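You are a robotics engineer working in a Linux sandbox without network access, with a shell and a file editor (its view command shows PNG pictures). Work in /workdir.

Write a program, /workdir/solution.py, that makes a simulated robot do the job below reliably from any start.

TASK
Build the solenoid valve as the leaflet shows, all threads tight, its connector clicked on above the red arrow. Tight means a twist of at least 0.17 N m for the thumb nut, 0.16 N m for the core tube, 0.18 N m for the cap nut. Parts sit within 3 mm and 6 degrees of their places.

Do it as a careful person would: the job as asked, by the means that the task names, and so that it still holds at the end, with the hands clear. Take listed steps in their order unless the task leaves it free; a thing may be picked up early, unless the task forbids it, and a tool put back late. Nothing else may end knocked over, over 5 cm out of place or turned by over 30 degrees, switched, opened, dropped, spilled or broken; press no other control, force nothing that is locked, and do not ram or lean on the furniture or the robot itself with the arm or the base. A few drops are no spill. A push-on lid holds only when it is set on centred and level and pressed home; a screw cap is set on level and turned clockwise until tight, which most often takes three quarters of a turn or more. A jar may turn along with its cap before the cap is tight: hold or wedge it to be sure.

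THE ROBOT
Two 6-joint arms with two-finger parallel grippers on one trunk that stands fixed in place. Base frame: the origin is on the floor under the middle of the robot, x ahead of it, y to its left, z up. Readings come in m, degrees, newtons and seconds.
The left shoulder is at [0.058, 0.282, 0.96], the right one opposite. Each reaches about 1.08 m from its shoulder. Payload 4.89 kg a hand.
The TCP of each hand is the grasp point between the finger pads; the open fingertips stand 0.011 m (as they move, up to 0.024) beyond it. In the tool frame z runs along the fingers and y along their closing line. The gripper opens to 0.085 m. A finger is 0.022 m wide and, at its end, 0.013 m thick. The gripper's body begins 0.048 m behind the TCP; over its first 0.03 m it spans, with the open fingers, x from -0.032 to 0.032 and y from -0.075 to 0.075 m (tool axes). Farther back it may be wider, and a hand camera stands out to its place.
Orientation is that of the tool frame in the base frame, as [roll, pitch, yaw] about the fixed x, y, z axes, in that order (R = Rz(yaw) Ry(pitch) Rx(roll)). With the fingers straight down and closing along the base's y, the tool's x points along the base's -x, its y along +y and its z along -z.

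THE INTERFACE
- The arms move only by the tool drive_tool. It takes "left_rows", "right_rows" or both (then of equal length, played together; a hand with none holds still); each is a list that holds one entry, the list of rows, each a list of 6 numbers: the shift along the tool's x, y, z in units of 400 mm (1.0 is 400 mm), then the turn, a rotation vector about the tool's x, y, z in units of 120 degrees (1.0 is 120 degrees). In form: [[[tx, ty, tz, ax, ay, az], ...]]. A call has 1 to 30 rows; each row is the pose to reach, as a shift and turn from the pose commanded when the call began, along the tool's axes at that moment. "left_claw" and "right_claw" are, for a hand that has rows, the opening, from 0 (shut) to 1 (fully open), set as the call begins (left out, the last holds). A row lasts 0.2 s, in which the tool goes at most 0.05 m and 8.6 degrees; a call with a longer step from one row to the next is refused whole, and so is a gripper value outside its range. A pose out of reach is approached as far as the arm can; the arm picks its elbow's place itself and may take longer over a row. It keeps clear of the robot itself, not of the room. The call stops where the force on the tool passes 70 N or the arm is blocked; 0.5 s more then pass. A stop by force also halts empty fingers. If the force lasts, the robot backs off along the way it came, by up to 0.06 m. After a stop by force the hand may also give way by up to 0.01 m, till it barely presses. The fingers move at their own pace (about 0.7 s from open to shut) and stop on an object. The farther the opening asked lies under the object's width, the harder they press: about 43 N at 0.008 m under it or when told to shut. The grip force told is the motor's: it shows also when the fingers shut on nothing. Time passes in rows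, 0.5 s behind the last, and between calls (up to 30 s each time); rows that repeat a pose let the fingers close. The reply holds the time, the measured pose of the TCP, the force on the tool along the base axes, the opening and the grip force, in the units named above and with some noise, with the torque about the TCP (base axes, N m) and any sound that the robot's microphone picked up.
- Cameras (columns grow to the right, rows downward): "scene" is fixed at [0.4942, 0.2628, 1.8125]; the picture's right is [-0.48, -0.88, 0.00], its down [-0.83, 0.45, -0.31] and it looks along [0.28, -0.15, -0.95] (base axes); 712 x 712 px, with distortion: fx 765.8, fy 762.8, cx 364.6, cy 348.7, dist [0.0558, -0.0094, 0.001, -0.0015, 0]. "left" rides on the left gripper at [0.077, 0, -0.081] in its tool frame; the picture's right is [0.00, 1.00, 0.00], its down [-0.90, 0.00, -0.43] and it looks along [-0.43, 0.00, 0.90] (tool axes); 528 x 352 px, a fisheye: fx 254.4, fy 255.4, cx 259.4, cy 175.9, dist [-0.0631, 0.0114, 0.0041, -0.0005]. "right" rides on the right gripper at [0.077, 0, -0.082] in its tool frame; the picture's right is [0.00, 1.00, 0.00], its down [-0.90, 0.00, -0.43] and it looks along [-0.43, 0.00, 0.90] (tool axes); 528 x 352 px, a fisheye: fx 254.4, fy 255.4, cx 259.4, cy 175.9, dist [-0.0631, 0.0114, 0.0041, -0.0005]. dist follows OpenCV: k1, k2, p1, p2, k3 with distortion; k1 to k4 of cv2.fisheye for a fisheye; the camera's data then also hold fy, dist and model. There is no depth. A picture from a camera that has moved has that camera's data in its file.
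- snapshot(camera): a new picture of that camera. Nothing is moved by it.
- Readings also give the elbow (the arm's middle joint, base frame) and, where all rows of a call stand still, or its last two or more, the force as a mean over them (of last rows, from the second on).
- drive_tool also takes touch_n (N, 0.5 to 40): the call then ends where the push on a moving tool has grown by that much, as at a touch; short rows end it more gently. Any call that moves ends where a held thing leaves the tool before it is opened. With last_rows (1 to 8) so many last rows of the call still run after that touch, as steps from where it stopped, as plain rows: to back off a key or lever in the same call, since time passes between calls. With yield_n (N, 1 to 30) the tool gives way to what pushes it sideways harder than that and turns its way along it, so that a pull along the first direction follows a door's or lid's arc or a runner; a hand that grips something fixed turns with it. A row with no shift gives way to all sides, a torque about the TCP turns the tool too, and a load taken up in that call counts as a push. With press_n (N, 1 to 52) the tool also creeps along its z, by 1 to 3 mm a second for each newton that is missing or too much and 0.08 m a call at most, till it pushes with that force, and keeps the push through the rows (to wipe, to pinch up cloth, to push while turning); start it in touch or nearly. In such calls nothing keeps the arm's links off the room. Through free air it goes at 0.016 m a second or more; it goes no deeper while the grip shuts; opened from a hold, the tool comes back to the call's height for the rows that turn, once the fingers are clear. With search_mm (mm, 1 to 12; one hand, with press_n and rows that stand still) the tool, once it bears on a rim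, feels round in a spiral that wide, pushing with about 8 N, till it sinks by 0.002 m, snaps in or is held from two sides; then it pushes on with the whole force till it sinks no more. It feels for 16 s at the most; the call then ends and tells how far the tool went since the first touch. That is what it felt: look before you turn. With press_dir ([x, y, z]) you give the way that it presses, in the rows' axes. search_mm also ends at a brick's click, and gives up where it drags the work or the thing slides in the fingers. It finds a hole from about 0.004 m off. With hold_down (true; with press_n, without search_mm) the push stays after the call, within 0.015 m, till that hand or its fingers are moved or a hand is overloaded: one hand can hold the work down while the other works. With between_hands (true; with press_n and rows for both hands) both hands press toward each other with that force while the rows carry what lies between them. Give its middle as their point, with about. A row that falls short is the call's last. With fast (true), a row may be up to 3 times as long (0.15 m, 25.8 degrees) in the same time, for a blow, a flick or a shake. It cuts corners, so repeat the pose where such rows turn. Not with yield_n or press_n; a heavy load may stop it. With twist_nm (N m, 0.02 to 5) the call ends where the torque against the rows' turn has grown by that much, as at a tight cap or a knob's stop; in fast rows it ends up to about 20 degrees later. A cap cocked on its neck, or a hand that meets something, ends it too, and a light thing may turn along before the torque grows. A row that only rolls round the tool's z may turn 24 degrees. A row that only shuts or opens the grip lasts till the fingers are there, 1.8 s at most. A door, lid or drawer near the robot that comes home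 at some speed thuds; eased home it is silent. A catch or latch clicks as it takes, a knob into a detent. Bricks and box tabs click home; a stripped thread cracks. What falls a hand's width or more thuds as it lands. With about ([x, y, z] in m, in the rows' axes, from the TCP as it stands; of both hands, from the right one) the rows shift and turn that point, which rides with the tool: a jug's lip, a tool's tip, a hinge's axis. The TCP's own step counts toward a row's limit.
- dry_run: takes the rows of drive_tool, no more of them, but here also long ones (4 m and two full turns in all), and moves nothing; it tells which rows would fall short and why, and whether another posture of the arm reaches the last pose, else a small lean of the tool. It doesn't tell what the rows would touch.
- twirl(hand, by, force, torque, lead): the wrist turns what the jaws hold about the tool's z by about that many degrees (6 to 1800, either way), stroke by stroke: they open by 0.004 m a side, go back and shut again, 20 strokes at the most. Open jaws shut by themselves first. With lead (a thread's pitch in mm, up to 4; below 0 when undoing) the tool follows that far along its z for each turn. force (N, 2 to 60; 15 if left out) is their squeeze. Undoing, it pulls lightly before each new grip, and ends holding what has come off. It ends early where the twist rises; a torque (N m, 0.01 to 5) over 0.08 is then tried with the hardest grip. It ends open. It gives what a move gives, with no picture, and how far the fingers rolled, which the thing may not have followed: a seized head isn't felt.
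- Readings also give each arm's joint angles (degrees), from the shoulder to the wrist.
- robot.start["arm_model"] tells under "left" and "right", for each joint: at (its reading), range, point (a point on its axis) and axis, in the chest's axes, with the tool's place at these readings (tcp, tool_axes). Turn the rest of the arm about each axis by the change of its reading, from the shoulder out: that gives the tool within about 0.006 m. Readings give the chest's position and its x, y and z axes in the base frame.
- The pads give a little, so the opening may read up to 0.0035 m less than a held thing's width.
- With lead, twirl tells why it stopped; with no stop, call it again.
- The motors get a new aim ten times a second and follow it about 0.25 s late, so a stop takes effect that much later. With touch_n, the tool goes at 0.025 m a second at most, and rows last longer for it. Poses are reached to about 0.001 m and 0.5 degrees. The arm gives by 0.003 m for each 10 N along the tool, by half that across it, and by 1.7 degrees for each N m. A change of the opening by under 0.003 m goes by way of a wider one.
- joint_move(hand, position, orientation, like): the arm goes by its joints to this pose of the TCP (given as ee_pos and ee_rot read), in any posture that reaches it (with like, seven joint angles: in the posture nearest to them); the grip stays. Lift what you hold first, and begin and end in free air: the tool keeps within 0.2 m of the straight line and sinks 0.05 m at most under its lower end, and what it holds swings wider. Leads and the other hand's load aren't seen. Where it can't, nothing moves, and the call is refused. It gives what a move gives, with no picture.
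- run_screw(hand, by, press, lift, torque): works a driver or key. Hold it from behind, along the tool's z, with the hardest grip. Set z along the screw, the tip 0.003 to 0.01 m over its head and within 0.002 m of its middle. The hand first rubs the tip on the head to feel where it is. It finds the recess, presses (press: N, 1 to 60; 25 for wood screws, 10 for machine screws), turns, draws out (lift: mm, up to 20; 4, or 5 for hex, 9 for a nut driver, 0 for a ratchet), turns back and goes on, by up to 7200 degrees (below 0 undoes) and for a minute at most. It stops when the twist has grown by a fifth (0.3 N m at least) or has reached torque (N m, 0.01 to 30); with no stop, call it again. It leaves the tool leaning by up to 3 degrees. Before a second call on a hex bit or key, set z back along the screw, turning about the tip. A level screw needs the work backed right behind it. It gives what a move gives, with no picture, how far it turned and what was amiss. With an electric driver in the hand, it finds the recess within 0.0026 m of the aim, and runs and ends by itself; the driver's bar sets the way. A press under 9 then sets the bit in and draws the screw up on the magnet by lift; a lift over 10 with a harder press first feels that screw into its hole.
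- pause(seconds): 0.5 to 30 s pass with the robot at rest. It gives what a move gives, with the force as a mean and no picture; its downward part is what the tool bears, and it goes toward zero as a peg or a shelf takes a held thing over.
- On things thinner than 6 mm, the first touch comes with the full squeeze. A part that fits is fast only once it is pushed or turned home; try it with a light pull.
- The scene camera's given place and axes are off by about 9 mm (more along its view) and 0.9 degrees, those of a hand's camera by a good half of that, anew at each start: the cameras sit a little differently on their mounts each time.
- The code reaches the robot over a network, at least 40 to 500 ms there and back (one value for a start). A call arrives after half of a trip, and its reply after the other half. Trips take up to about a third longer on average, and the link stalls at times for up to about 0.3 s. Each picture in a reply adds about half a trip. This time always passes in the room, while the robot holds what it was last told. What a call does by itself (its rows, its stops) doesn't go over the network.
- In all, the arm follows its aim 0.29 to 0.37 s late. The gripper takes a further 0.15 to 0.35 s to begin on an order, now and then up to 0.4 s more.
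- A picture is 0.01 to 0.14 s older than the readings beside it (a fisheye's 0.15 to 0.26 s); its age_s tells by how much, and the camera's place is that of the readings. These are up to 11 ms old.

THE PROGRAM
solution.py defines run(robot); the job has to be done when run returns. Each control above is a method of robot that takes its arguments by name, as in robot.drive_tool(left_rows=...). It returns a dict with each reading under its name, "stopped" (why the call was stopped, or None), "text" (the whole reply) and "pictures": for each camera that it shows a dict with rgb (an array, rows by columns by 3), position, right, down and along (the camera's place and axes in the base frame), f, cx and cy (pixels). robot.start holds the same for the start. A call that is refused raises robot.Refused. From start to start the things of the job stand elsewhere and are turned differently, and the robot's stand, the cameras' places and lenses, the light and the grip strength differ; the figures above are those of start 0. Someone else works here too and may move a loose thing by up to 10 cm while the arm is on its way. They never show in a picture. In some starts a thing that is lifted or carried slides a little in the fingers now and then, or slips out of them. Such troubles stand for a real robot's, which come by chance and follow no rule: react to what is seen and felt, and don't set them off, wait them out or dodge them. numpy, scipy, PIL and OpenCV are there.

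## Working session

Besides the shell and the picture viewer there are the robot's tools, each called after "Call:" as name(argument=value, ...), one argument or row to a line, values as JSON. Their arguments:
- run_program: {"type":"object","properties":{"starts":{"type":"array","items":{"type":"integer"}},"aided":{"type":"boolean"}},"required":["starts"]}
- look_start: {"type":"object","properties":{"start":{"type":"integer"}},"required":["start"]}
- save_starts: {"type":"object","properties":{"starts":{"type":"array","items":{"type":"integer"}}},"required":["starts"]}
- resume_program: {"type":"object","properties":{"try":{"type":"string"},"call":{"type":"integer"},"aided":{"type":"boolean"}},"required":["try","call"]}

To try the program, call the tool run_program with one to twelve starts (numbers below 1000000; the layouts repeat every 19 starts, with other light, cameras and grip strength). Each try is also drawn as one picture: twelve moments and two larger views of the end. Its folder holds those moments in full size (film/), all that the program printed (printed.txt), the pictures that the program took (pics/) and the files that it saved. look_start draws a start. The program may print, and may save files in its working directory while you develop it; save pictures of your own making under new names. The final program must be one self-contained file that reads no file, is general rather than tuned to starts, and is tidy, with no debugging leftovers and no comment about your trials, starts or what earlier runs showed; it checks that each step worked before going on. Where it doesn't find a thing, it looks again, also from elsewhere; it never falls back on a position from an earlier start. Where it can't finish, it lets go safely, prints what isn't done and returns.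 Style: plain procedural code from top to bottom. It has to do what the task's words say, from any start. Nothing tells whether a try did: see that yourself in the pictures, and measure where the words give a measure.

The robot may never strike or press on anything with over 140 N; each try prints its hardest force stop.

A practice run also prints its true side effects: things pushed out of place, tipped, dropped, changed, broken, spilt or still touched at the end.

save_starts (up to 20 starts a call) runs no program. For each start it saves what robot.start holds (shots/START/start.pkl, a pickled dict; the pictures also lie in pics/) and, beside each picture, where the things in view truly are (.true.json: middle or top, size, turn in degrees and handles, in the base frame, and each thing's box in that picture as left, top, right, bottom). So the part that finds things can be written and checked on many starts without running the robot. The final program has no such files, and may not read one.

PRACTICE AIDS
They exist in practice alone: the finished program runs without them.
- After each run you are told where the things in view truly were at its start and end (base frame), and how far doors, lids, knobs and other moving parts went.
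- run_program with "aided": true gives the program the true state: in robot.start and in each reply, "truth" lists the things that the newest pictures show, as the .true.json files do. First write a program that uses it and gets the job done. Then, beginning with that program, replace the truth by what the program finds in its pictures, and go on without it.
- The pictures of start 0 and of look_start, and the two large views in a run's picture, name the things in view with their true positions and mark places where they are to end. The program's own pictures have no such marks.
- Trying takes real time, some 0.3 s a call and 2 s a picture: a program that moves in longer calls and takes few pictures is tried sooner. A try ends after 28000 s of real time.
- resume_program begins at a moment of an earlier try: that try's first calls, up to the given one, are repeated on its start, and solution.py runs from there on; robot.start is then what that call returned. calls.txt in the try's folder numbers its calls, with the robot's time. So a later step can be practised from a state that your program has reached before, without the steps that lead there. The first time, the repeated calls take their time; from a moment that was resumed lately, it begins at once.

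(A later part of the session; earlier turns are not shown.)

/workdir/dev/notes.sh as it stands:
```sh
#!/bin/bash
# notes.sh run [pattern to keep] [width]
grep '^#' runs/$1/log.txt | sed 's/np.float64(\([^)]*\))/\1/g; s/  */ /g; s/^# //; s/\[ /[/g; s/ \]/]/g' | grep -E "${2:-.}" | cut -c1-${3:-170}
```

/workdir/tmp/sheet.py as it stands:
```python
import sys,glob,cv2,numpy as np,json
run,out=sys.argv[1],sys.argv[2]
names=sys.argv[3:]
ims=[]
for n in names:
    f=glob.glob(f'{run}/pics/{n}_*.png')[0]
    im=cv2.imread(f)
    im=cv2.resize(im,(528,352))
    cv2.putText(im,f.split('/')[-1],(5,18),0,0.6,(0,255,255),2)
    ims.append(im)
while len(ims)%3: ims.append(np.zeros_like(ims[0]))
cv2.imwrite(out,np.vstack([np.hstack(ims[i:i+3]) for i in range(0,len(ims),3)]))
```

```bash
cd /workdir && python3 tmp/sheet.py runs/026_start129 tmp/v129.png 341 396 399 403 414 417 419 422 463 465 467 470 
```

```text
(no output)
```

View /workdir/tmp/v129.png

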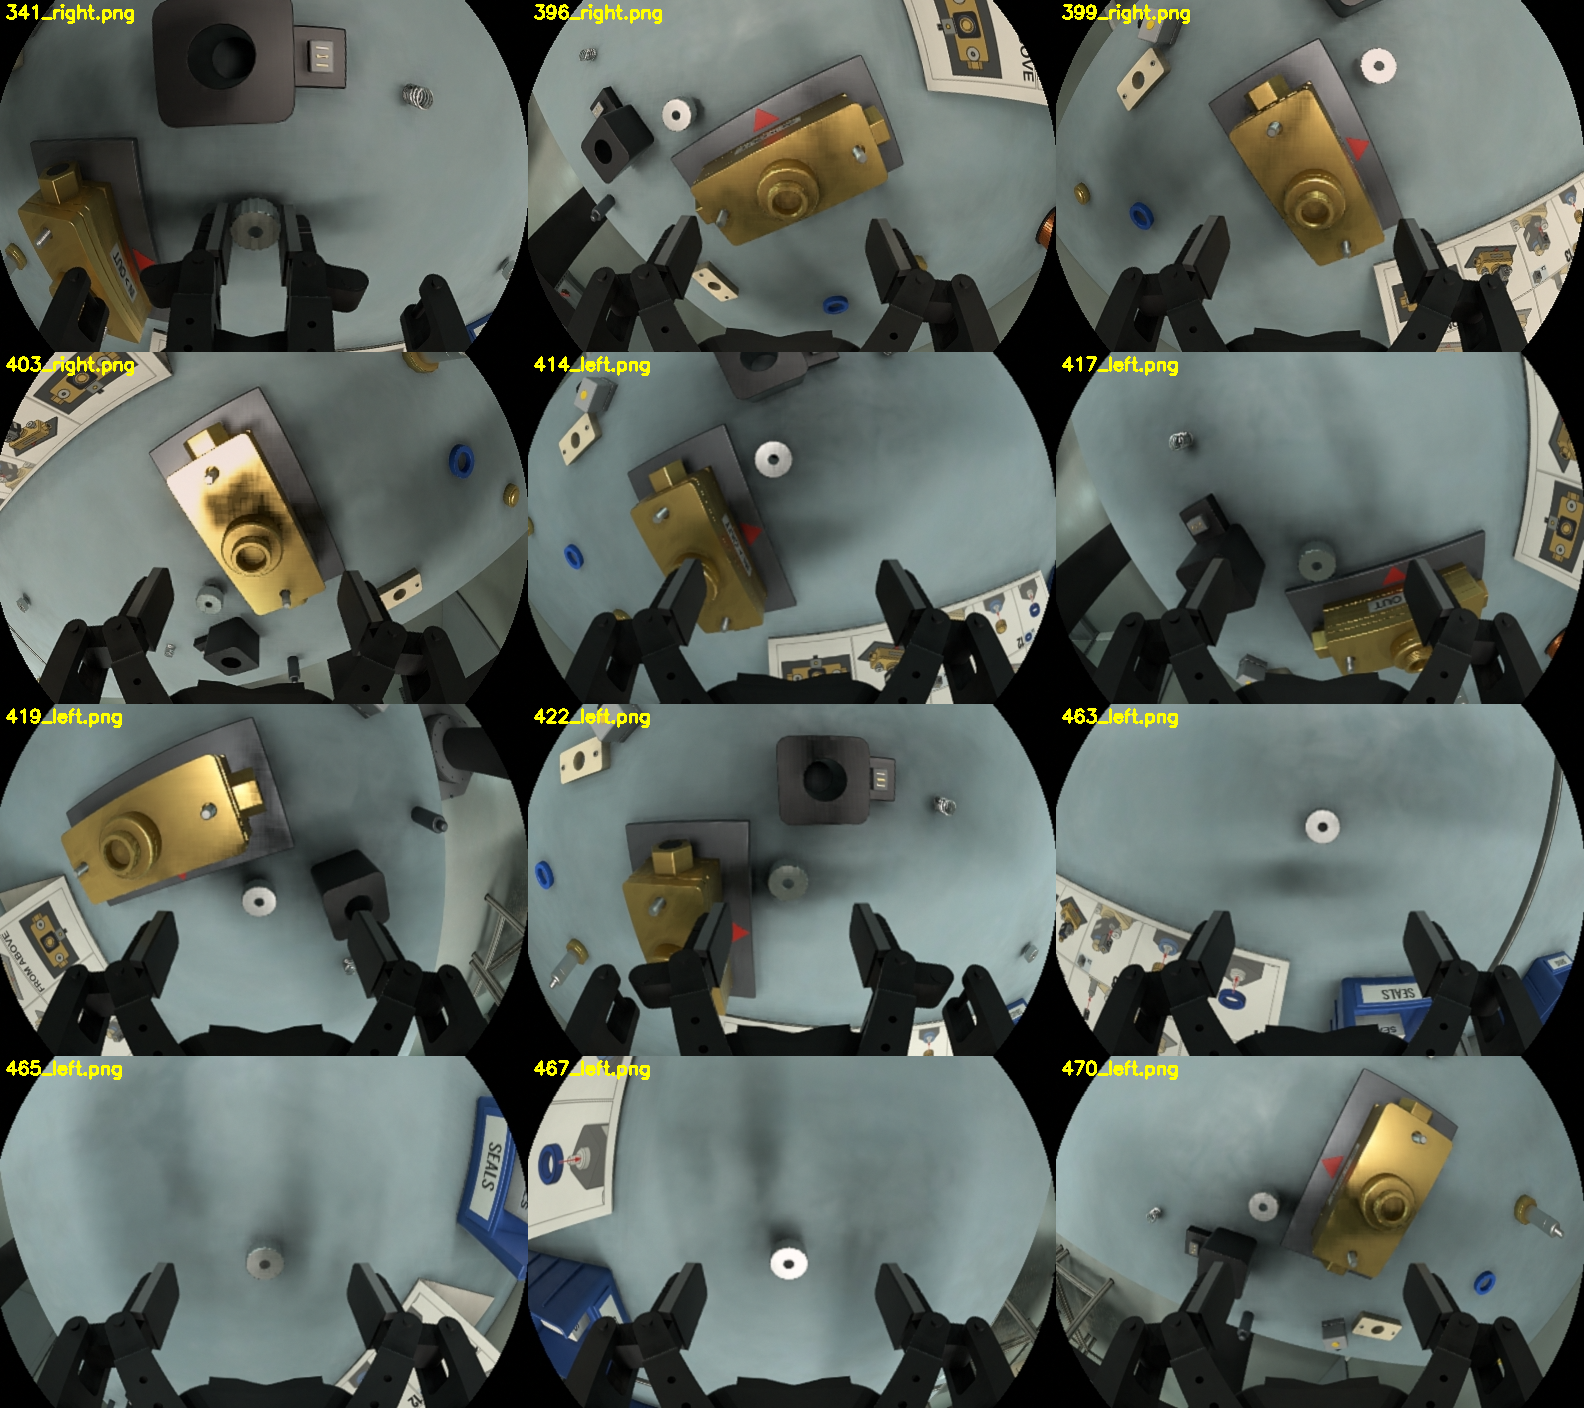

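```bash
cd /workdir && python3 tmp/sheet.py runs/026_start129 tmp/v129b.png 483 486 492 558 562 565 625 629 632 655 658 661; sed -n '/^3[4-9][0-9] /p' runs/026_start129/calls.txt | sed -n '20,45p' | tr '\n' ';'
```

```text
359 1002.0 s snapshot;360 1006.7 s drive_tool;361 1007.1 s snapshot;362 1011.8 s drive_tool;363 1012.2 s snapshot;364 1016.9 s drive_tool;365 1017.3 s snapshot;366 1023.8 s drive_tool;367 1024.2 s snapshot;368 1028.9 s drive_tool;369 1029.3 s snapshot;370 1036.4 s drive_tool;371 1036.8 s snapshot;372 1041.0 s drive_tool;373 1043.3 s drive_tool;374 1043.7 s snapshot;375 1050.1 s drive_tool;376 1052.2 s drive_tool;377 1053.8 s drive_tool;378 1056.9 s drive_tool;379 1058.3 s drive_tool;380 1060.6 s drive_tool;381 1063.0 s drive_tool;382 1068.1 s drive_tool;383 1068.5 s snapshot;384 1071.7 s drive_tool;
```

View /workdir/tmp/v129b.png

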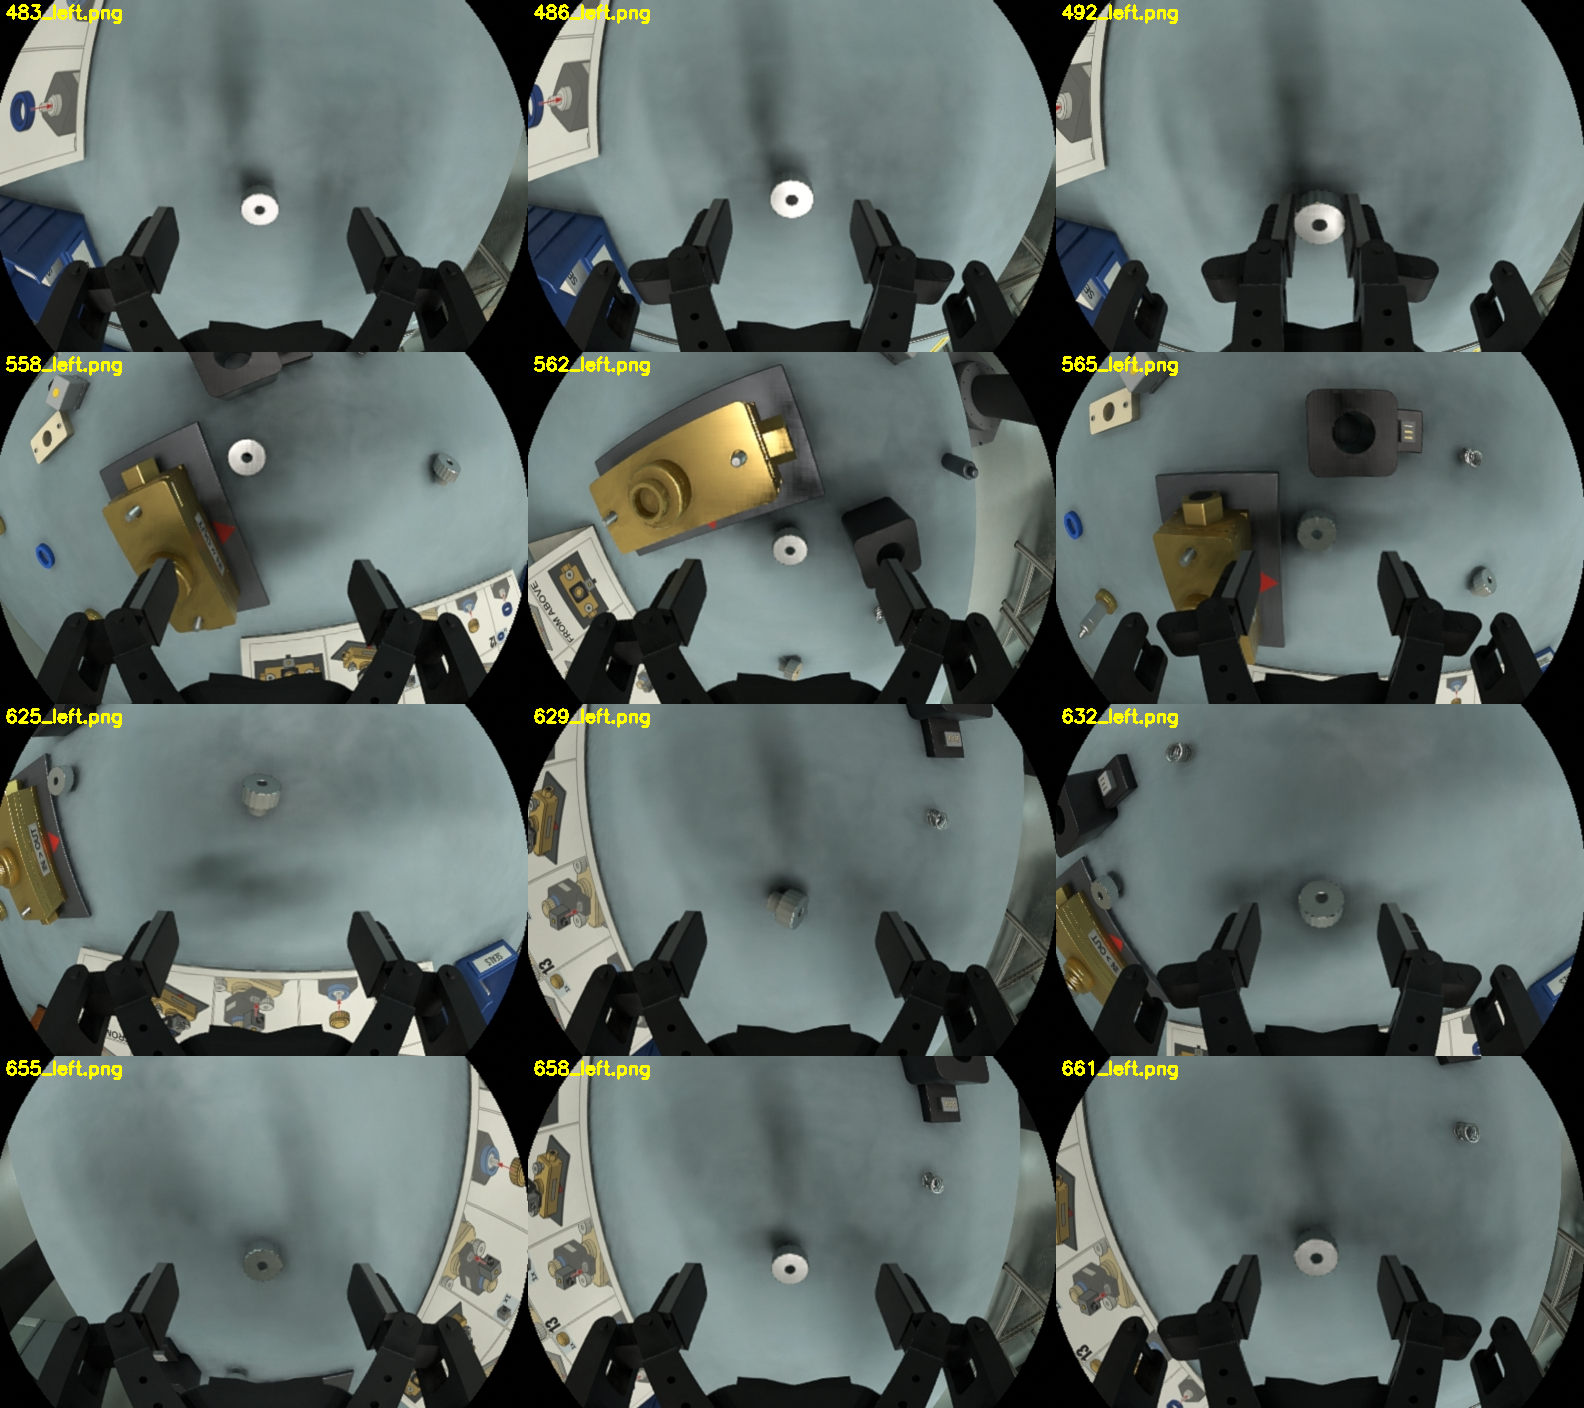

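```bash
cd /workdir && cat tmp/slips.py | head -40; ls runs | sed 's/_start.*//' | sort | uniq -c | tr '\n' ' '; grep -l "left the tool\|not in the fingers" runs/*/printed.txt | wc -l; grep -H "left the tool\|not in the fingers" runs/*/printed.txt | sed 's/runs\///; s/\/printed.txt//; s/(left hand)\|(right hand)//; s/; the commanded.*//; s/the [a-z]* hand was stopped: //' | cut -c1-140 | tail -60
```

```text
import glob,re,numpy as np
for r in sorted(glob.glob(__import__('sys').argv[1])):
    L=open(r+'/log.txt',errors='ignore').read().split('\n'); valve=None; held=None
    for i,l in enumerate(L):
        m=re.search(r'(calibrated|sighted) \w+ \[\s*(\S+)\s+(\S+)',l)
        if m: valve=np.array([float(m[2]),float(m[3])])
        if ' held ' in l and l.startswith('#'):
            held=re.search(r'-> \[\s*([-\d.]+)\s+([-\d.]+)\s+([\d.]+)',L[i-1])
        if 'left the tool' in l and not l.startswith('#') and '->' in l and 'drive' in l:
            m=re.search(r'(\d+) \[[^\]]*\] -> \[\s*([-\d.]+)\s+([-\d.]+)\s+([\d.]+)',l)
            if not m or not held: print('?',r,l[:90]); continue
            p=np.array([float(m[k]) for k in (2,3,4)]); h=np.array([float(held[k]) for k in (1,2,3)])
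            name=re.search(r'TROUBLE (.*?) the (left|right)',L[i+1]); name=name[1] if name else '?'
            nxt=[x for x in L[i:] if re.search('found '+name,x)][:1]
            print(r[5:],name,'rows',m[1],re.search(r'row (\d+)',l)[1],'from start %.0f up %.0f to valve %.0f'%(np.linalg.norm(p[:2]-h[:2]),p[2]-h[2],np.linalg.norm(p[:2]-valve)),p[:2],nxt[0].split(name)[-1][:40] if nxt else '')
      1 002       1 003       1 004       1 005       1 006       1 007       1 008       1 009       1 010       2 011       4 012       4 013       4 014       4 015      12 016       1 017       9 018       9 019      10 020      10 021      12 022       4 023      12 024       9 025      12 026 6
015_start0:While setting down: the plunger is not in the fingers
016_start20:While setting down: the bonnet is not in the fingers
016_start20:While setting down: the thumb nut is not in the fingers
016_start22:While setting down: the coil is not in the fingers
017_start20:turn 40 2 {'twist_nm': 0.28} went 24.2 T 0.0 [-0.01  0.01  0.04 -0.03] F [ 0.28  0.04 -0.07] g 0.0 18.5 stopped in row 14 : the 
017_start20:turn 20 1 {'twist_nm': 0.28} went 1.5 T 0.02 [ 0.02  0.01  0.02 -0.01] F [ 0.05 -0.07  0.14] g 0.1 19.6 stopped in row 4 : the h
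026_start125:Mishap at the thumb nut: stopped in row 16 : the held thing left the tool
026_start129:Mishap at the thumb nut: stopped in row 11 : the held thing left the tool
026_start129:Mishap at the thumb nut: stopped in row 23 : the held thing left the tool
026_start129:Mishap at the coil: stopped in row 9 : the held thing left the tool
```

```bash
cd /workdir && for g in 'runs/01[6-9]_*' 'runs/02[0-5]_*'; do python3 - "$g" <<'E'
import sys,glob,os
src=open('tmp/slips.py').read().replace("for r in sorted(glob.glob(__import__('sys').argv[1])):","for r in [r for r in sorted(glob.glob(sys.argv[1])) if os.path.exists(r+'/log.txt')]:")
exec(src)
E
done 2>&1 | cut -c1-170; cat src/b_vision.py
```

```text
016_start20 bonnet rows 27 8 from start 47 up 27 to valve 294 [824.3 420.7]  [826.2  465.93 739.55] 21.1 0 <true [82
016_start20 thumb nut rows 25 12 from start 98 up 19 to valve 196 [755.1 310.6]  [722.32 357.55 739.55] -0.0 0 <true [73
016_start22 coil rows 25 8 from start 41 up 29 to valve 226 [782.9 -51.5]  [779.68 -50.81 739.12] -171.9 0 <true [
? runs/017_start20 97 1957.8 drive l {'twist_nm': 0.28} 20 [ 0.  0.  0.  0.  0. 40.] -> [824.8 125.2 833.8] [
? runs/017_start20 138 2030.1 drive l {'twist_nm': 0.28} 20 [ 0.  0.  0.  0.  0. 20.] -> [869.9 143.9 823.8] 
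018_start36 thumb nut rows 13 11 from start 62 up 52 to valve 88 [757.6  86.4]  [721.75  93.68 740.04] -0.0 0 <true [72
018_start42 ? rows 11 2 from start 0 up 24 to valve 169 [704.1 -77.9] # [218 595s] found strainer [702.24 336.
019_start63 bonnet rows 25 13 from start 111 up 27 to valve 181 [722.1  44. ]  [712.52 110.51 740.78] 86.0 0 <true [71
019_start63 coil ring rows 28 24 from start 280 up 15 to valve 189 [ 721.9 -272.8]  [ 746.51 -339.62  740.78] -0.0 0 <true 
019_start64 ? rows 8 8 from start 225 up 152 to valve 2 [ 762.7 -137.6] # [647 2149s] found cap nut [ 655.69 -17
020_start83 thumb nut rows 22 12 from start 101 up 18 to valve 126 [853.2 -50.6]  [834.26   4.69 740.47] -0.0 0 <true [83
020_start83 cap nut rows 28 15 from start 138 up 23 to valve 152 [ 645.9 -235.4]  [ 646.72 -292.87  740.47] -0.0 0 <true 
020_start84 strainer rows 24 13 from start 140 up 14 to valve 158 [877.5 105.1]  [877.59 156.2  748.19] -10.5 90 <true [
020_start87 bonnet rows 23 11 from start 99 up 28 to valve 157 [852.4  88.5]  [796.89 130.84 738.64] -11.0 0 <true [7
020_start87 plunger rows 28 27 from start 304 up 96 to valve 60 [ 777.7 -110.6] 
021_start106 thumb nut rows 21 8 from start 42 up 19 to valve 146 [877.8  57.1]  [711.77 211.39 739.29] 0.0 0 <true [712
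021_start106 coil rows 6 6 from start 29 up 28 to valve 160 [ 902.7 -153. ]  [ 912.13 -145.42  739.83] -22.0 0 <true
021_start106 connector rows 28 13 from start 119 up 24 to valve 239 [ 800.4 -289.6]  [ 866.76 -277.05  739.83] 42.0 0 <true 
021_start110 diaphragm rows 14 14 from start 170 up 16 to valve 318 [698.4 179.7]  [695.56 231.67 740.25] -0.0 0 <true [69
021_start110 thumb nut rows 8 8 from start 40 up 18 to valve 198 [895.6  99.5]  [922.22 344.92 739.4 ] -0.0 0 <true [92
021_start110 small spring rows 24 14 from start 131 up 19 to valve 115 [856.3  19.6]  [826.29  70.04 740.25] -0.0 0 <true [82
021_start95 bonnet rows 22 15 from start 130 up 62 to valve 122 [726.4 246.8]  [700.59 295.92 738.89] -87.9 0 <true [7
021_start95 plunger rows 11 8 from start 43 up 26 to valve 225 [831.9 -82.2]  [ 840.38 -120.06  745.69] 95.4 90 <true
021_start95 ? rows 6 1 from start 47 up 20 to valve 217 [780.2 -79.8] # [671 2176s] found cap nut [796.   -86.
021_start95 ? rows 4 3 from start 219 up 109 to valve 7 [770.2 131.6] # [795 2647s] found connector [ 673.51 -
022_start108 coil rows 28 15 from start 134 up 29 to valve 160 [ 790.9 -161.6]  [ 790.05 -165.4   739.86] -127.9 0 <tru
022_start117 bonnet rows 24 9 from start 53 up 28 to valve 188 [926.3 312.9]  [913.21 367.5  739.68] -141.0 0 <true [
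022_start118 cap nut rows 25 11 from start 89 up 20 to valve 141 [656.4  -8.2]  [690.09 -62.1  738.83] -0.0 0 <true [69
025_start111 thumb nut rows 27 24 from start 274 up 58 to valve 84 [742.4  28.6]  [ 876.62 -102.1   740.29] 0.0 0 <true [
025_start118 bonnet rows 25 9 from start 57 up 27 to valve 204 [836.3 271.4]  [888.76 295.46 739.18] -154.5 0 <true [


# ---------------------------------------------------------------- pictures

def make_view(hand, picture, tool_pose, gap):
    """A picture with its camera, a map of its edges' directions (as doubled angles), and where it shows bare mat."""
    given = np.eye(4)
    u, _, v = np.linalg.svd(np.array([picture['right'], picture['down'], picture['along']]).T)
    given[:3, :3], given[:3, 3] = u @ v, np.asarray(picture['position']) * 1000
    rgb = picture['rgb'].astype(np.float32)
    level = np.sqrt(cv2.GaussianBlur(rgb, (0, 0), 0.6) + 10)
    gx, gy = cv2.Scharr(level, -1, 1, 0) / 16, cv2.Scharr(level, -1, 0, 1) / 16
    energy = (gx * gx + gy * gy).sum(2)
    field = np.dstack([(gx * gx - gy * gy).sum(2), (2 * gx * gy).sum(2)]) / (energy + 0.35)[..., None]
    view = SimpleNamespace(hand=hand, given=given, rgb=rgb, field=field, tool=tool_pose, gap=gap,
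                           focal=np.array([picture['f'], picture['fy']]), dist=np.asarray(picture['dist']),
                           centre=np.array([picture['cx'], picture['cy']]))
    view.fingers = grown(silhouette(view, hand_shape(gap)[:-3], tool_pose), 3)
    view.mat = bare_mat(view, energy)
    view.blurred = lru_cache(2)(lambda blur: cv2.GaussianBlur(field, (0, 0), blur))
    return view


def grown(image, radius):
    return cv2.dilate(image, cv2.getStructuringElement(cv2.MORPH_ELLIPSE, (2 * radius + 1,) * 2))


def tint(rgb):
    """How red and how blue a colour is, whatever its brightness."""
    level = np.log(rgb + 12)
    return level[..., ::2] - level[..., 1:2]


def bare_mat(view, energy):
    """The wide, smooth stretches of the picture that have the mat's colour."""
    rough = cv2.GaussianBlur(energy, (0, 0), 0.8)
    colour = cv2.GaussianBlur(view.rgb, (0, 0), 1.2)
    tints = tint(colour)
    bench = np.stack(np.meshgrid(np.arange(620, 1100, 8), np.arange(S.wall + 70, 560, 8), [S.table]), -1).reshape(-1, 3)
    uv, sighted = in_sight(view, bench[norm(bench - camera(view)[:3, 3]).argsort()])
    likely = tuple(np.int32(uv[sighted][:900]).T[::-1])
    plain = (rough < 0.18 + 3 * np.median(rough[likely])) & (colour[..., 1] > 25) & (colour.min(2) < 240)
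    plain &= norm(tints - np.median(tints[likely][plain[likely]], 0)) < 0.13
    _, patches, stats, _ = cv2.connectedComponentsWithStats(1 - grown(np.uint8(~plain), 1), connectivity=4)
    return grown(np.uint8((stats[patches, 4] > 2500) & (patches > 0)), 2)


def silhouette(view, shape, pose):
    mask = np.zeros(view.rgb.shape[:2], np.uint8)
    to_camera = inv(camera(view)) @ pose
    for prism in (p for p in shape if p[7] > 0):
        rim = outline(prism, 3)[0]
        ends = np.vstack([np.c_[rim, np.full(len(rim), z)] for z in prism[5:7]])
        corners = np.int32(pixels(view, apply(to_camera, ends)) * 16)
        cv2.fillConvexPoly(mask, cv2.convexHull(corners), 1, shift=4)
    return mask


def camera(view):
    return view.given @ S.mount[view.hand]


def pixels(view, Q):
    """Fisheye projection of points given in the camera's frame."""
    k = view.dist
    r = np.hypot(Q[..., 0], Q[..., 1]) + 1e-9
    angle = np.arctan2(r, Q[..., 2])
    a2 = angle * angle
    scale = angle * (1 + a2 * (k[0] + a2 * (k[1] + a2 * (k[2] + a2 * k[3])))) / r
    return Q[..., :2] * scale[..., None] * view.focal + view.centre


def sample(image, uv, how=cv2.INTER_LINEAR):
    return cv2.remap(image, uv.astype(np.float32), None, how)


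def in_sight(view, points):
    """The pixels of base-frame points, and which of them lie in the picture and not behind the fingers."""
    Q = apply(inv(camera(view)), points)
    uv = pixels(view, Q)
    framed = ((uv > 4) & (uv < np.array(view.rgb.shape[1::-1]) - 5)).all(-1) & (Q[..., 2] > 0.52 * norm(Q))
    column, row = np.moveaxis(np.int32(uv + 0.5) * framed[..., None], -1, 0)
    local = apply(inv(view.tool), points)
    between = (abs(local[..., 1]) < view.gap / 2 - 1) & (norm(local) < 60)
    return uv, framed & (between | (view.fingers[row, column] == 0))


def model_edges(view, shape, pose, step, cover=()):
    """The edges of a posed shape in a view: points, pixels, pixel normals, and the pixels' change with the points."""
    eye = camera(view)
    points, tangents = seen_edges(shape, tuple(np.rint(apply(inv(pose), eye[:3, 3]) / 6) * 6 + 0.1), step)
    points, tangents = apply(pose, points), tangents @ pose[:3, :3].T
    uv, keep = in_sight(view, points)
    for other, other_pose in cover:
        keep &= ~hidden(other, apply(inv(other_pose), points), apply(inv(other_pose), eye[:3, 3]))
    points, tangents, uv = points[keep], tangents[keep], uv[keep]
    slope = (pixels(view, apply(inv(eye), points[:, None] + 0.01 * np.eye(3))) - uv[:, None]) / 0.01
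    along = np.einsum('ni,nij->nj', tangents, slope)
    return points, uv, np.c_[-along[:, 1], along[:, 0]] / norm(along)[:, None], slope


def edge_support(view, uv, normals, field=None):
    """For each point: near 1 where the picture has an edge with that normal, near 0 on plain or rough ground."""
    found = sample(view.field if field is None else field, uv)
    return found[..., 0] * (normals[:, 0] ** 2 - normals[:, 1] ** 2) + found[..., 1] * 2 * normals.prod(1)


def edge_offsets(view, uv, normals, window):
    """How far along its normal the edge near each point lies, in pixels, and how sure that is."""
    s = np.arange(-2.5 * window - 1, 2.5 * window + 1.01, 0.25)
    profile = sample(view.rgb, uv[:, None] + s[:, None] * normals[:, None], cv2.INTER_CUBIC)
    rise = norm(profile[:, 4:] - profile[:, :-4]) / np.sqrt(profile.mean(2).clip(0)[:, 2:-2] + 10)
    weight = rise ** 3 * np.exp(-0.5 * (s[2:-2] / window) ** 2) + 1e-9
    weight /= weight.sum(1)[:, None]
    peak = (weight * rise).sum(1)
    return weight @ s[2:-2], peak ** 2 / (peak ** 2 + 1.5 ** 2)


def edge_scores(views, shape, pose, cover=()):
    """How well the views bear out each of evenly spaced points on a posed shape's edges."""
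    found = [edge_support(view, uv[None], normals)[0] for view in views
             for _, uv, normals, _ in [model_edges(view, shape, pose, 1.5, cover)] if len(uv)]
    return np.concatenate(found) if found else np.zeros(1)


def support(views, shape, pose, cover=()):
    return float(edge_scores(views, shape, pose, cover).mean())


def slide(views, shape, pose, reach, step=1.0, cover=()):
    """The best level shift of a pose, searched on a grid; gives the pose and its support."""
    ticks = np.arange(-reach, reach + 0.1, step)
    shifts = np.stack(np.meshgrid(ticks, ticks), -1).reshape(-1, 2)
    total, count = np.zeros(len(shifts)), 1e-6
    for view in views:
        _, uv, normals, slope = model_edges(view, shape, pose, max(2.0, shape[0][2] / 10), cover)
        if len(uv):
            field = view.blurred(math.ceil(2 * step * np.abs(slope[:, :2]).max()) / 4)
            total += edge_support(view, uv + np.tensordot(shifts, slope[:, :2], (1, 1)), normals, field).sum(1)
            count += len(uv)
    best = total.argmax()
    return frame((*shifts[best], 0)) @ pose, total[best] / count


def fit(views, shape, pose, give, windows=(2, 1.5, 1, 1, 0.7, 0.7), cover=(), mount_give=(0,) * 6):
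    """Draws a pose onto the pictured edges. give: how far it may go along and about x, y, z (base axes).
    With mount_give the camera's seat on the hand is fitted too."""
    stiffness = 0.5 / (np.r_[give, mount_give] + 1e-6) ** 2
    gone = np.zeros(12)
    for window in windows:
        rows, offsets, weights = [], [], []
        for view in views:
            points, uv, normals, slope = model_edges(view, shape, pose, 1.0 + shape[0][2] / 60, cover)
            if len(uv):
                pull = np.einsum('nij,nj->ni', slope, normals)
                eye = camera(view)
                on_camera = pull @ eye[:3, :3]
                rows.append(np.c_[pull, np.radians(np.cross(points - pose[:3, 3], pull)),
                                  -on_camera, -np.radians(np.cross(apply(inv(eye), points), on_camera))])
                offset, sure = edge_offsets(view, uv, normals, window)
                offsets.append(offset)
                weights.append(sure)
        if not rows:
            break
        J, offset, sure = np.vstack(rows), np.concatenate(offsets), np.concatenate(weights)
        change = np.zeros(12)
        for _ in range(3):
            weight = sure / (1 + ((offset - J @ change) / (0.6 * window)) ** 2)
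            change = np.linalg.solve(J.T @ (J * weight[:, None]) + np.diag(stiffness),
                                     J.T @ (weight * offset) - stiffness * gone)
        gone += change
        pose = frame(pose[:3, 3] + change[:3], change[3:6]) @ frame(-pose[:3, 3]) @ pose
        if any(mount_give):
            S.mount[views[0].hand] = S.mount[views[0].hand] @ frame(change[6:9], change[9:])
    return pose
```

```bash
cd /workdir && cat runs/020_start87/printed.txt | tail -12 | cut -c1-200; dev/notes.sh runs/020_start87 'TROUBLE|searched|found plunger|scored' 170 | tail -30; ls runs/020_start87/film
```

```text
Not done: plunger, small spring, core tube, coil, coil ring, cap nut, connector
00_0s.png
01_43s.png
02_111s.png
03_197s.png
04_275s.png
05_455s.png
06_649s.png
07_1115s.png
08_1321s.png
09_1559s.png
10_1923s.png
11_2205s.pnggrep: runs/runs/020_start87/log.txt: No such file or directory
```

```bash
cd /workdir && dev/notes.sh 020_start87 'TROUBLE|searched|found plunger|scored' 170 | tail -16; python3 - <<'E'
import cv2
im=cv2.imread('/workdir/runs/020_start87/film.png'); print(im.shape)
cv2.imwrite('/workdir/tmp/v87.png',im[600:])
E
```

```text
[516 1683s] searched plunger [1137.75 142.49 740.] False 
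[522 1699s] searched plunger [1103.77 393.51 740.] True 
[528 1715s] searched plunger [674.19 559.47 740.] False 
[528 1715s] TROUBLE plunger no way to take hold of the plunger 
[577 1870s] searched plunger [1113.96 365.94 740.] True 
[584 1891s] searched plunger [747.72 -148.65 740.] True 
[591 1914s] searched plunger [1113.05 412.9 740.] True 
[597 1930s] searched plunger [653.73 608.57 740.] False 
[604 1950s] searched plunger [650.97 -559.59 740.] False 
[604 1950s] TROUBLE plunger no way to take hold of the plunger 
[655 2109s] searched plunger [1112.49 359.34 740.] True 
[662 2129s] searched plunger [748.03 -148.2 740.] True 
[669 2153s] searched plunger [1112.43 408.86 740.] True 
[676 2174s] searched plunger [930.7 -173.41 740.] False 
[682 2190s] searched plunger [989.19 -286.9 740.] False 
[682 2190s] TROUBLE plunger no way to take hold of the plunger 
(1000, 1280, 3)
```

View /workdir/tmp/v87.png

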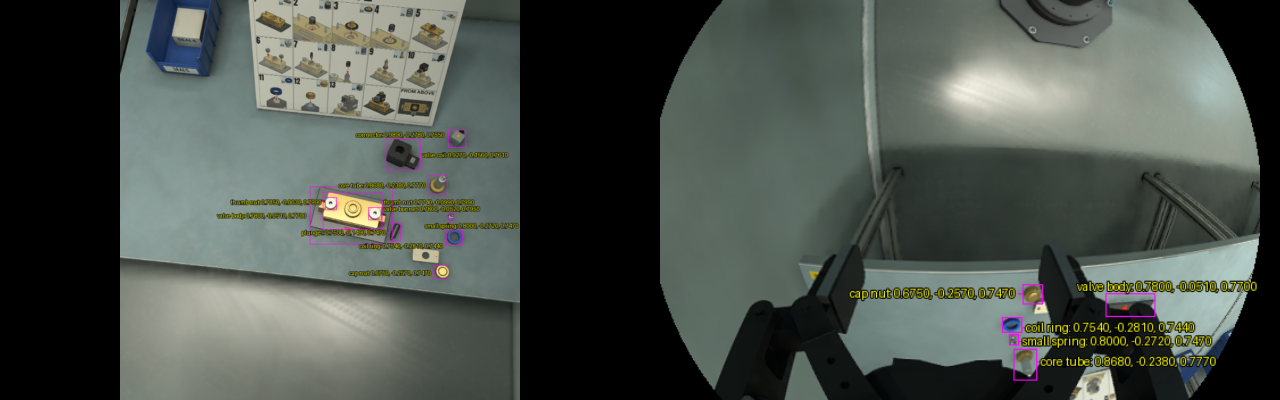

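```bash
cd /workdir && nproc && free -g | head -2 && wc -l dev/mock.py && cat dev/mock.py | head -220 && cat tmp/m1.py && ls tmp/m*.py
```

```text
2
               total        used        free      shared  buff/cache   available
Mem:               3           0           3           0           0           3
177 dev/mock.py
"""A crude stand-in for the robot, to shake out logic errors."""
import sys, json, pickle, time, math, cv2, numpy as np, traceback
sys.path.insert(0, '/workdir/dev')
import replay
from scipy.spatial.transform import Rotation
from types import SimpleNamespace as NS
COL = {'valve body': (200, 160, 70), 'strainer': (190, 190, 185), 'diaphragm': (35, 35, 35), 'large spring': (170, 170, 175), 'bonnet': (205, 165, 75), 'thumb nut': (180, 180, 185),
       'plunger': (160, 160, 170), 'small spring': (170, 170, 175), 'core tube': (200, 190, 150), 'coil': (40, 40, 45), 'coil ring': (50, 50, 50), 'cap nut': (190, 60, 50), 'connector': (45, 45, 45)}
EDGE=[-606,-550,-703,-603,-591,-587,-706,-600,-700,-685,-602,-654,-560,-556,-646,-604,-697,-565,-542]
NOM = np.eye(4); NOM[:3, :3] = np.array([[0, 1, 0], [-.9022, 0, -.4313], [-.4313, 0, .9022]]).T; NOM[:3, 3] = [77.2, 0, -81.5]
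class Mock:
    class Refused(Exception): pass
    def __init__(self, G, k, seed=0):
        self.G = g = NS(**G); self.edge = EDGE[k]; self.rng = np.random.default_rng(seed + k)
        st = pickle.load(open('/workdir/shots/%d/start.pkl' % k, 'rb')); T = json.load(open('/workdir/shots/%d/pics/000_scene.true.json' % k))['things']
        self.things = []
        for t in T:
            n = t['name'].replace('valve bonnet', 'bonnet').replace('valve coil', 'coil')
            if n in g.SHAPES:
                self.things.append(NS(name=n, built=None, pose=g.frame(np.r_[np.array(t['centre'][:2]) * 1000, 740], (0, 0, t['yaw'])) @ g.frame((0, {'connector': 5.5, 'coil': 13.5}.get(n, 0), 0))))
        self.valve = [t for t in self.things if t.name == 'valve body'][0]
        self.tool = {}; self.yaw = {}; self.gap = {}; self.held = {}; self.t = 0; self.st = st; self.events = {}; self.hook = None; self.carries = 0
        self.mount = {h: g.frame(self.rng.normal(0, 2.5, 3), self.rng.normal(0, 0.3, 3)) for h in g.HANDS}
        for h in g.HANDS:
            P = g.frame(np.array(st[h + '_ee_pos']) * 1000); P[:3, :3] = Rotation.from_euler('xyz', st[h + '_ee_rot'], degrees=True).as_matrix()
            self.tool[h] = P; self.yaw[h] = math.degrees(math.atan2(-P[0, 1], P[1, 1])); self.gap[h] = 85.; self.held[h] = None
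        self.start = dict(st, **self.reply())
    def say(self, *a):
        key = ' '.join(map(str, a[:3]))
        if self.events.get(key, -99) < self.t - 20: print('   MOCK [%d]' % getattr(getattr(self.G.S, 'robot', None), 'n', 0), *a)
        self.events[key] = self.t
    def reply(self, stopped=None, text=''):
        r = {'t': round(self.t, 1), 'stopped': stopped, 'text': text + ('\nstopped: ' + stopped if stopped else ''), 'pictures': {}}
        for h, P in self.tool.items():
            r.update({h + '_ee_pos': np.round(P[:3, 3] / 1000, 4).tolist(), h + '_ee_rot': np.round(Rotation.from_matrix(P[:3, :3]).as_euler('xyz', degrees=True), 1).tolist(), h + '_finger_gap': self.gap[h] / 1000, h + '_finger_force': 0,
                      h + '_contact_force': [0, 0, 0], h + '_wrist_torque': [0, 0, 0.3 if self.held[h] else 0], h + '_joint angles': [0] * 6 + [self.yaw[h] * (1 if h == 'left' else -1)]})
        return r
    def settle(self, part):
        g = self.G; part.built = None
        rel = g.inv(self.valve.pose) @ part.pose
        for s in g.STEPS:
            if s.name == part.name and g.apart(rel[:3, 3], (s.x, s.y)) < 2.5 and rel[2, 3] < s.stop + 3 and g.tilt_of(rel) < 5:
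                part.built = s; part.pose = self.valve.pose @ g.frame((s.x, s.y, s.stop if s.tips else s.seat), (0, 0, g.yaw_of(rel))); part.rel = g.inv(self.valve.pose) @ part.pose
                return
        mid = g.apply(part.pose, g.cloud(g.SHAPES[part.name], 3)); drop = mid[:, 2].min() - 740; mid = mid.mean(0)
        if drop > 3: self.say('dropped', part.name, 'by %.0f' % drop)
        tilt = g.tilt_of(part.pose); rest = min(g.rest_poses(part.name), key=lambda p: abs(g.tilt_of(p) - tilt))
        if g.tilt_of(rest) < 5: part.pose = g.frame(np.r_[mid[:2], 740], (0, 0, g.yaw_of(part.pose))) @ g.frame(-np.r_[g.cloud(g.SHAPES[part.name], 3).mean(0)[:2], 0])
        else: part.pose = g.frame(np.r_[mid[:2], 740], (0, 0, math.degrees(math.atan2(part.pose[1, 2], part.pose[0, 2]) - math.atan2(rest[1, 2], rest[0, 2])))) @ rest
    def claw(self, h, want):
        g = self.G
        if want > self.gap[h]:
            if self.held[h]: part, self.held[h] = self.held[h][0], None; self.settle(part)
            self.gap[h] = want; return
        if self.held[h]: return
        best = None
        for t in self.things:
            P = g.apply(g.inv(self.tool[h]) @ t.pose, g.cloud(g.SHAPES[t.name], 1.0)); tip = g.tip_reach(max(want, 10))
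            P = P[(abs(P[:, 0]) < 11) & (P[:, 2] < tip) & (P[:, 2] > tip - 37) & (abs(P[:, 1]) < self.gap[h] / 2)]
            if len(P) and np.ptp(P[:, 1]) > want and (best is None or np.ptp(P[:, 1]) > best[0]): best = (np.ptp(P[:, 1]), t, (P[:, 1].max() + P[:, 1].min()) / 2)
        if best:
            w, t, y = best; rel = g.frame((0, -y, 0)) @ g.inv(self.tool[h]) @ t.pose; self.held[h] = (t, rel); self.gap[h] = w - 0.2; t.built = None; t.pose = self.tool[h] @ rel; self.carries += 1
        else: self.gap[h] = want
    def blocked(self, h, P):
        g = self.G
        if self.held[h]:
            part, rel = self.held[h]; pose = P @ rel; loc = g.inv(self.valve.pose) @ pose
            if g.apply(pose, g.cloud(g.SHAPES[part.name], 3))[:, 2].min() < 739: return True
            for s in g.STEPS:
                if s.name == part.name and g.apart(loc[:3, 3], (s.x, s.y)) < 4 and loc[2, 3] < s.stop - 0.8: return True
    def check(self, h):
        g = self.G; P = self.tool[h]
        pts = g.apply(P, g.cloud(g.hand_shape(self.gap[h] + 0.6), 4))
        if pts[:, 2].min() < 739.5: self.say('hand', h, 'in table')
        if ((pts[:, 0] > 1120 + (pts[:, 2] - 740) / 1.9) & (pts[:, 2] < 1005)).any(): self.say('hand', h, 'in leaflet')
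        if self.held[h]: load = g.apply(self.held[h][0].pose, g.cloud(g.SHAPES[self.held[h][0].name], 3))
        for t in self.things:
            if self.held[h] and t is self.held[h][0]: continue
            if g.norm(t.pose[:3, 3] - P[:3, 3]) < 260:
                if g.inside(g.SHAPES[t.name], g.apply(g.inv(t.pose), pts), 0.8).any(): self.say('hand', h, 'hits ' + t.name)
                if self.held[h] and not t.built and t is not self.valve and g.inside(g.SHAPES[t.name], g.apply(g.inv(t.pose), load), 0.5).any(): self.say('load', h, 'hits ' + t.name)
        other = self.tool[g.HANDS[h == 'left']]
        if g.apart(other[:3, 3], P[:3, 3]) < 200: self.say('hands', 'near', 'each other')
    def drive_tool(self, **kw):
        g = self.G; stopped = None; text = ''
        for h in g.HANDS:
            if h + '_rows' not in kw: continue
            rows = kw[h + '_rows'][0]; assert 1 <= len(rows) <= 30, len(rows)
            Ts = [np.eye(4)] + [g.frame(np.array(r[:3]) * 400, np.array(r[3:]) * 120) for r in rows]
            for a, b in zip(Ts, Ts[1:]):
                d = g.inv(a) @ b; rv = Rotation.from_matrix(d[:3, :3]).as_rotvec(degrees=True)
                if g.norm(d[:3, 3]) > 50 or g.norm(rv) > (24 if g.norm(rv[:2]) < 0.01 and g.norm(d[:3, 3]) < 0.01 else 8.6): raise self.Refused('step too long %s %s' % (d[:3, 3], rv))
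            if h + '_claw' in kw: self.claw(h, kw[h + '_claw'] * 85)
            P0 = self.tool[h].copy(); self.t += 0.7 + 0.2 * len(rows)
            if 'press_n' in kw:
                if self.held[h] and self.held[h][0].name == 'connector' and kw['press_n'] > 12:
                    text = 'heard: snap'; part, rel = self.held[h]; self.tool[h][2, 3] -= part.pose[2, 3] - 740 - 86.6; part.pose = self.tool[h] @ rel
                continue
            for a, b in zip(Ts, Ts[1:]):
                d = g.inv(a) @ b; n = max(1, math.ceil(g.norm(d[:3, 3]) / (0.5 if 'touch_n' in kw else 12)))
                for i in range(1, n + 1):
                    P = P0 @ a @ g.frame(d[:3, 3] * i / n, Rotation.from_matrix(d[:3, :3]).as_rotvec(degrees=True) * i / n)
                    if P[2, 3] < self.tool[h][2, 3] - 0.1 and self.blocked(h, P):
                        stopped = 'the force on the tool changed by as much as was asked'
                        if 'touch_n' not in kw: self.say('crash', h, '')
                        break
                    yaw = self.yaw[h] + g.wrap(math.degrees(math.atan2(-P[0, 1], P[1, 1])) - self.yaw[h])
                    lean = math.degrees(math.atan2(-P[2, 0], -P[2, 2]))
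                    if hasattr(g.S, 'shoulder') and not g.reaches(h, np.r_[P[:3, 3], yaw, lean], -3): self.say('out of reach', h, '', P[:3, 3], yaw, lean)
                    self.tool[h] = P; self.yaw[h] = yaw
                    if self.held[h]:
                        self.held[h][0].pose = P @ self.held[h][1]
                        for t in self.things:
                            if t.built: t.pose = self.valve.pose @ t.rel
                    if 'touch_n' not in kw or i == n: self.check(h)
                if stopped: break
                if self.hook and self.held[h]:
                    stopped = self.hook(self, h)
                    if stopped: break
            if len(rows) > 1 and not stopped and g.norm(Ts[-1][:2, 3]) > 0.01: self.tool[h][:2, 3] += self.rng.normal(0, 0.2, 2)
        return self.reply(stopped, text)
    def twirl(self, hand, by, lead=0, torque=0, force=15):
        g = self.G; self.t += 30; P = self.tool[hand]
        for t in self.things:
            if t.built and t.built.tips and g.apart(t.pose[:3, 3], P[:3, 3]) < 3 and abs(P[2, 3] - 24 - 740 - t.built.tips) < 6:
                d = min(by / 360 * lead if by > 0 else by / 360 * abs(lead), t.pose[2, 3] - 740 - t.built.seat); t.pose[2, 3] -= d; t.rel[2, 3] -= d; P[2, 3] -= d; self.gap[hand] = g.grip_width(t) + 12
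                if t.name == 'cap nut' and d and t.pose[2, 3] - 740 - t.built.seat < 0.01:
                    c = [c for c in self.things if c.name == 'coil'][0]; c.rel = c.rel @ g.frame(turn=(0, 0, 0.5)); c.pose = self.valve.pose @ c.rel
                r = self.reply('the twist at the wrist rose to the torque asked for' if t.pose[2, 3] - 740 - t.built.seat < 0.01 else None); r['fingers rolled'] = d * 360
                return r
        self.gap[hand] = 0.2
        return self.reply('the grip shut on nothing')
    def pause(self, seconds): self.t += seconds; return self.reply()
    def snapshot(self, camera):
        g = self.G; h = camera; self.t += 0.3; given = self.tool[h] @ NOM; eye = given @ self.mount[h]; E = g.inv(eye); K = 2
        v = NS(dist=np.array([-0.0631, 0.0114, 0.0041, -0.0005]), focal=np.array([254.4, 255.4]) * K, centre=(np.array([259.4, 175.9]) + 0.5) * K - 0.5)
        if not hasattr(Mock, 'rays'):
            u = np.stack(np.meshgrid(np.arange(528.), np.arange(352.)), -1); d = (u - (259.4, 175.9)) / (254.4, 255.4); r = g.norm(d) + 1e-9; a = r.copy(); k = v.dist
            for _ in range(8): a = r / (1 + a ** 2 * (k[0] + a ** 2 * (k[1] + a ** 2 * (k[2] + a ** 2 * k[3]))))
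            Mock.rays = np.dstack([d / r[..., None] * np.sin(a)[..., None], np.cos(a)])
        R = Mock.rays @ eye[:3, :3].T; s = (740 - eye[2, 3]) / np.minimum(R[..., 2], -1e-3); X = eye[:3, 3] + R * s[..., None]
        img = np.where(((X[..., 0] > 570) & (X[..., 0] < 1120) & (X[..., 1] < 680) & (X[..., 1] > self.edge))[..., None], np.uint8([70, 125, 100]), np.uint8([190, 170, 150])); img = cv2.resize(img, None, fx=K, fy=K)
        def poly(P, col):
            Q = g.apply(E, P)
            if (Q[:, 2] > 0.3 * g.norm(Q)).all(): cv2.fillConvexPoly(img, cv2.convexHull(np.int32(g.pixels(v, Q) * 16)), [float(c) for c in np.clip(col, 0, 255)], shift=4)
        def paint(shape, pose, col):
            e = g.apply(g.inv(pose), eye[:3, 3]); up = e[2] > max(p[6] for p in shape) / 2
            for i, p in sorted(enumerate(shape), key=lambda ip: (ip[1][6] + 0.1 * (ip[1][7] < 0) - 0.0001 * math.dist(ip[1][:2], e[:2])) * (1 if up else -1)):
                rim = g.outline(p, 2)[0]; ends = [g.apply(pose, np.c_[rim, np.full(len(rim), z)]) for z in p[5:7]]
                if p[7] > 0: poly(np.vstack(ends), np.array(col) * (0.6 + 0.07 * i) - 5)
                if e[2] > p[6] or e[2] < p[5]: poly(ends[int(e[2] > p[6])], (np.array(col) * (1 + 0.1 * (i % 2)) + 25) * (1 if p[7] > 0 else 0.35))
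        for t in sorted(self.things, key=lambda t: -g.apart((self.valve if t.built else t).pose[:3, 3], eye[:3, 3]) + (t.built.seat / 1000 if t.built else 0) + 1000 * any(x and x[0] is t for x in self.held.values())):
            if t.built and t.built.name in ('strainer',) and any(o.built and o.name == 'diaphragm' for o in self.things): continue
            paint(g.SHAPES[t.name], t.pose, COL[t.name])
            if t is self.valve and g.apply(g.inv(t.pose), eye[:3, 3])[1] < -20: poly(g.apply(t.pose, np.array([(-8, -33, 7.5), (8, -33, 7.5), (0, -46, 7.5)])), (200, 30, 30))
        for side in (-1, 1):
            tip = g.tip_reach(self.gap[h]); b = g.box(11, 6.5, 1, tip - 40, tip, 0, side * (self.gap[h] / 2 + 6.5)); rim = g.outline(b, 3)[0]
            poly(g.apply(self.tool[h], np.vstack([np.c_[rim, np.full(len(rim), z)] for z in b[5:7]])), (30, 30, 30))
        img = cv2.GaussianBlur(cv2.resize(img, None, fx=1 / K, fy=1 / K, interpolation=cv2.INTER_AREA), (0, 0), 0.5)
        r = self.reply(); r['pictures'] = {h: dict(rgb=img, position=given[:3, 3] / 1000, right=given[:3, 0], down=given[:3, 1], along=given[:3, 2], f=254.4, fy=255.4, cx=259.4, cy=175.9, dist=v.dist)}
        r['truth'] = [dict(name={'bonnet': 'valve bonnet', 'coil': 'valve coil'}.get(t.name, t.name), centre=g.apply(t.pose, np.array([0, -{'connector': 5.5, 'coil': 13.5}.get(t.name, 0), 0])) / 1000, yaw=g.yaw_of(t.pose), tilt=g.tilt_of(t.pose), foot_top_z=[t.pose[2, 3] / 1000]) for t in self.things]
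        return r
def trial(k, show=('TROUBLE', 'drag'), hook=None, prepare=None, seed=0):
    G = replay.load(); m = Mock(G, k, seed); m.hook = hook; t0 = time.time()
    if prepare: prepare(m)
    like, could = G['likeness'], G['could_be']; G['colour_fit'] = lambda *a: 1.0
    def near(name, p): return any(t.name == name and G['apart'](t.pose[:3, 3], p) < (70 if name in ('valve body', 'bonnet', 'coil') else 25) for t in m.things)
    G['has_bright_rim'] = lambda v, pose: near('strainer', pose[:3, 3])
    G['could_be'] = lambda v, place, names: [n for n in names if near(n, place)]
    G['OUT'] = lambda a, text: (show is None or a[0] in show or ' restage ' in text) and print('  [%d]' % G['S'].robot.n, text)
    try: G['_run'](G['Spy'](m, False))
    except BaseException: print(traceback.format_exc()[-1200:])
    print('layout', k, 'built', sum(bool(t.built) for t in m.things), 'calls', G['S'].robot.n, 't %.0f' % m.t, 'cpu %.0f' % (time.time() - t0), flush=True)
    return G, m
if __name__ == '__main__':
    for k in sys.argv[1:]:
        if k != '-v': trial(int(k), None if '-v' in sys.argv else ('TROUBLE', 'drag'))
import sys; sys.path.insert(0,'/workdir/dev')
from mock import *
trial(int(sys.argv[1]), None)
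tmp/m1.py
tmp/m2.py
tmp/mem.py
```

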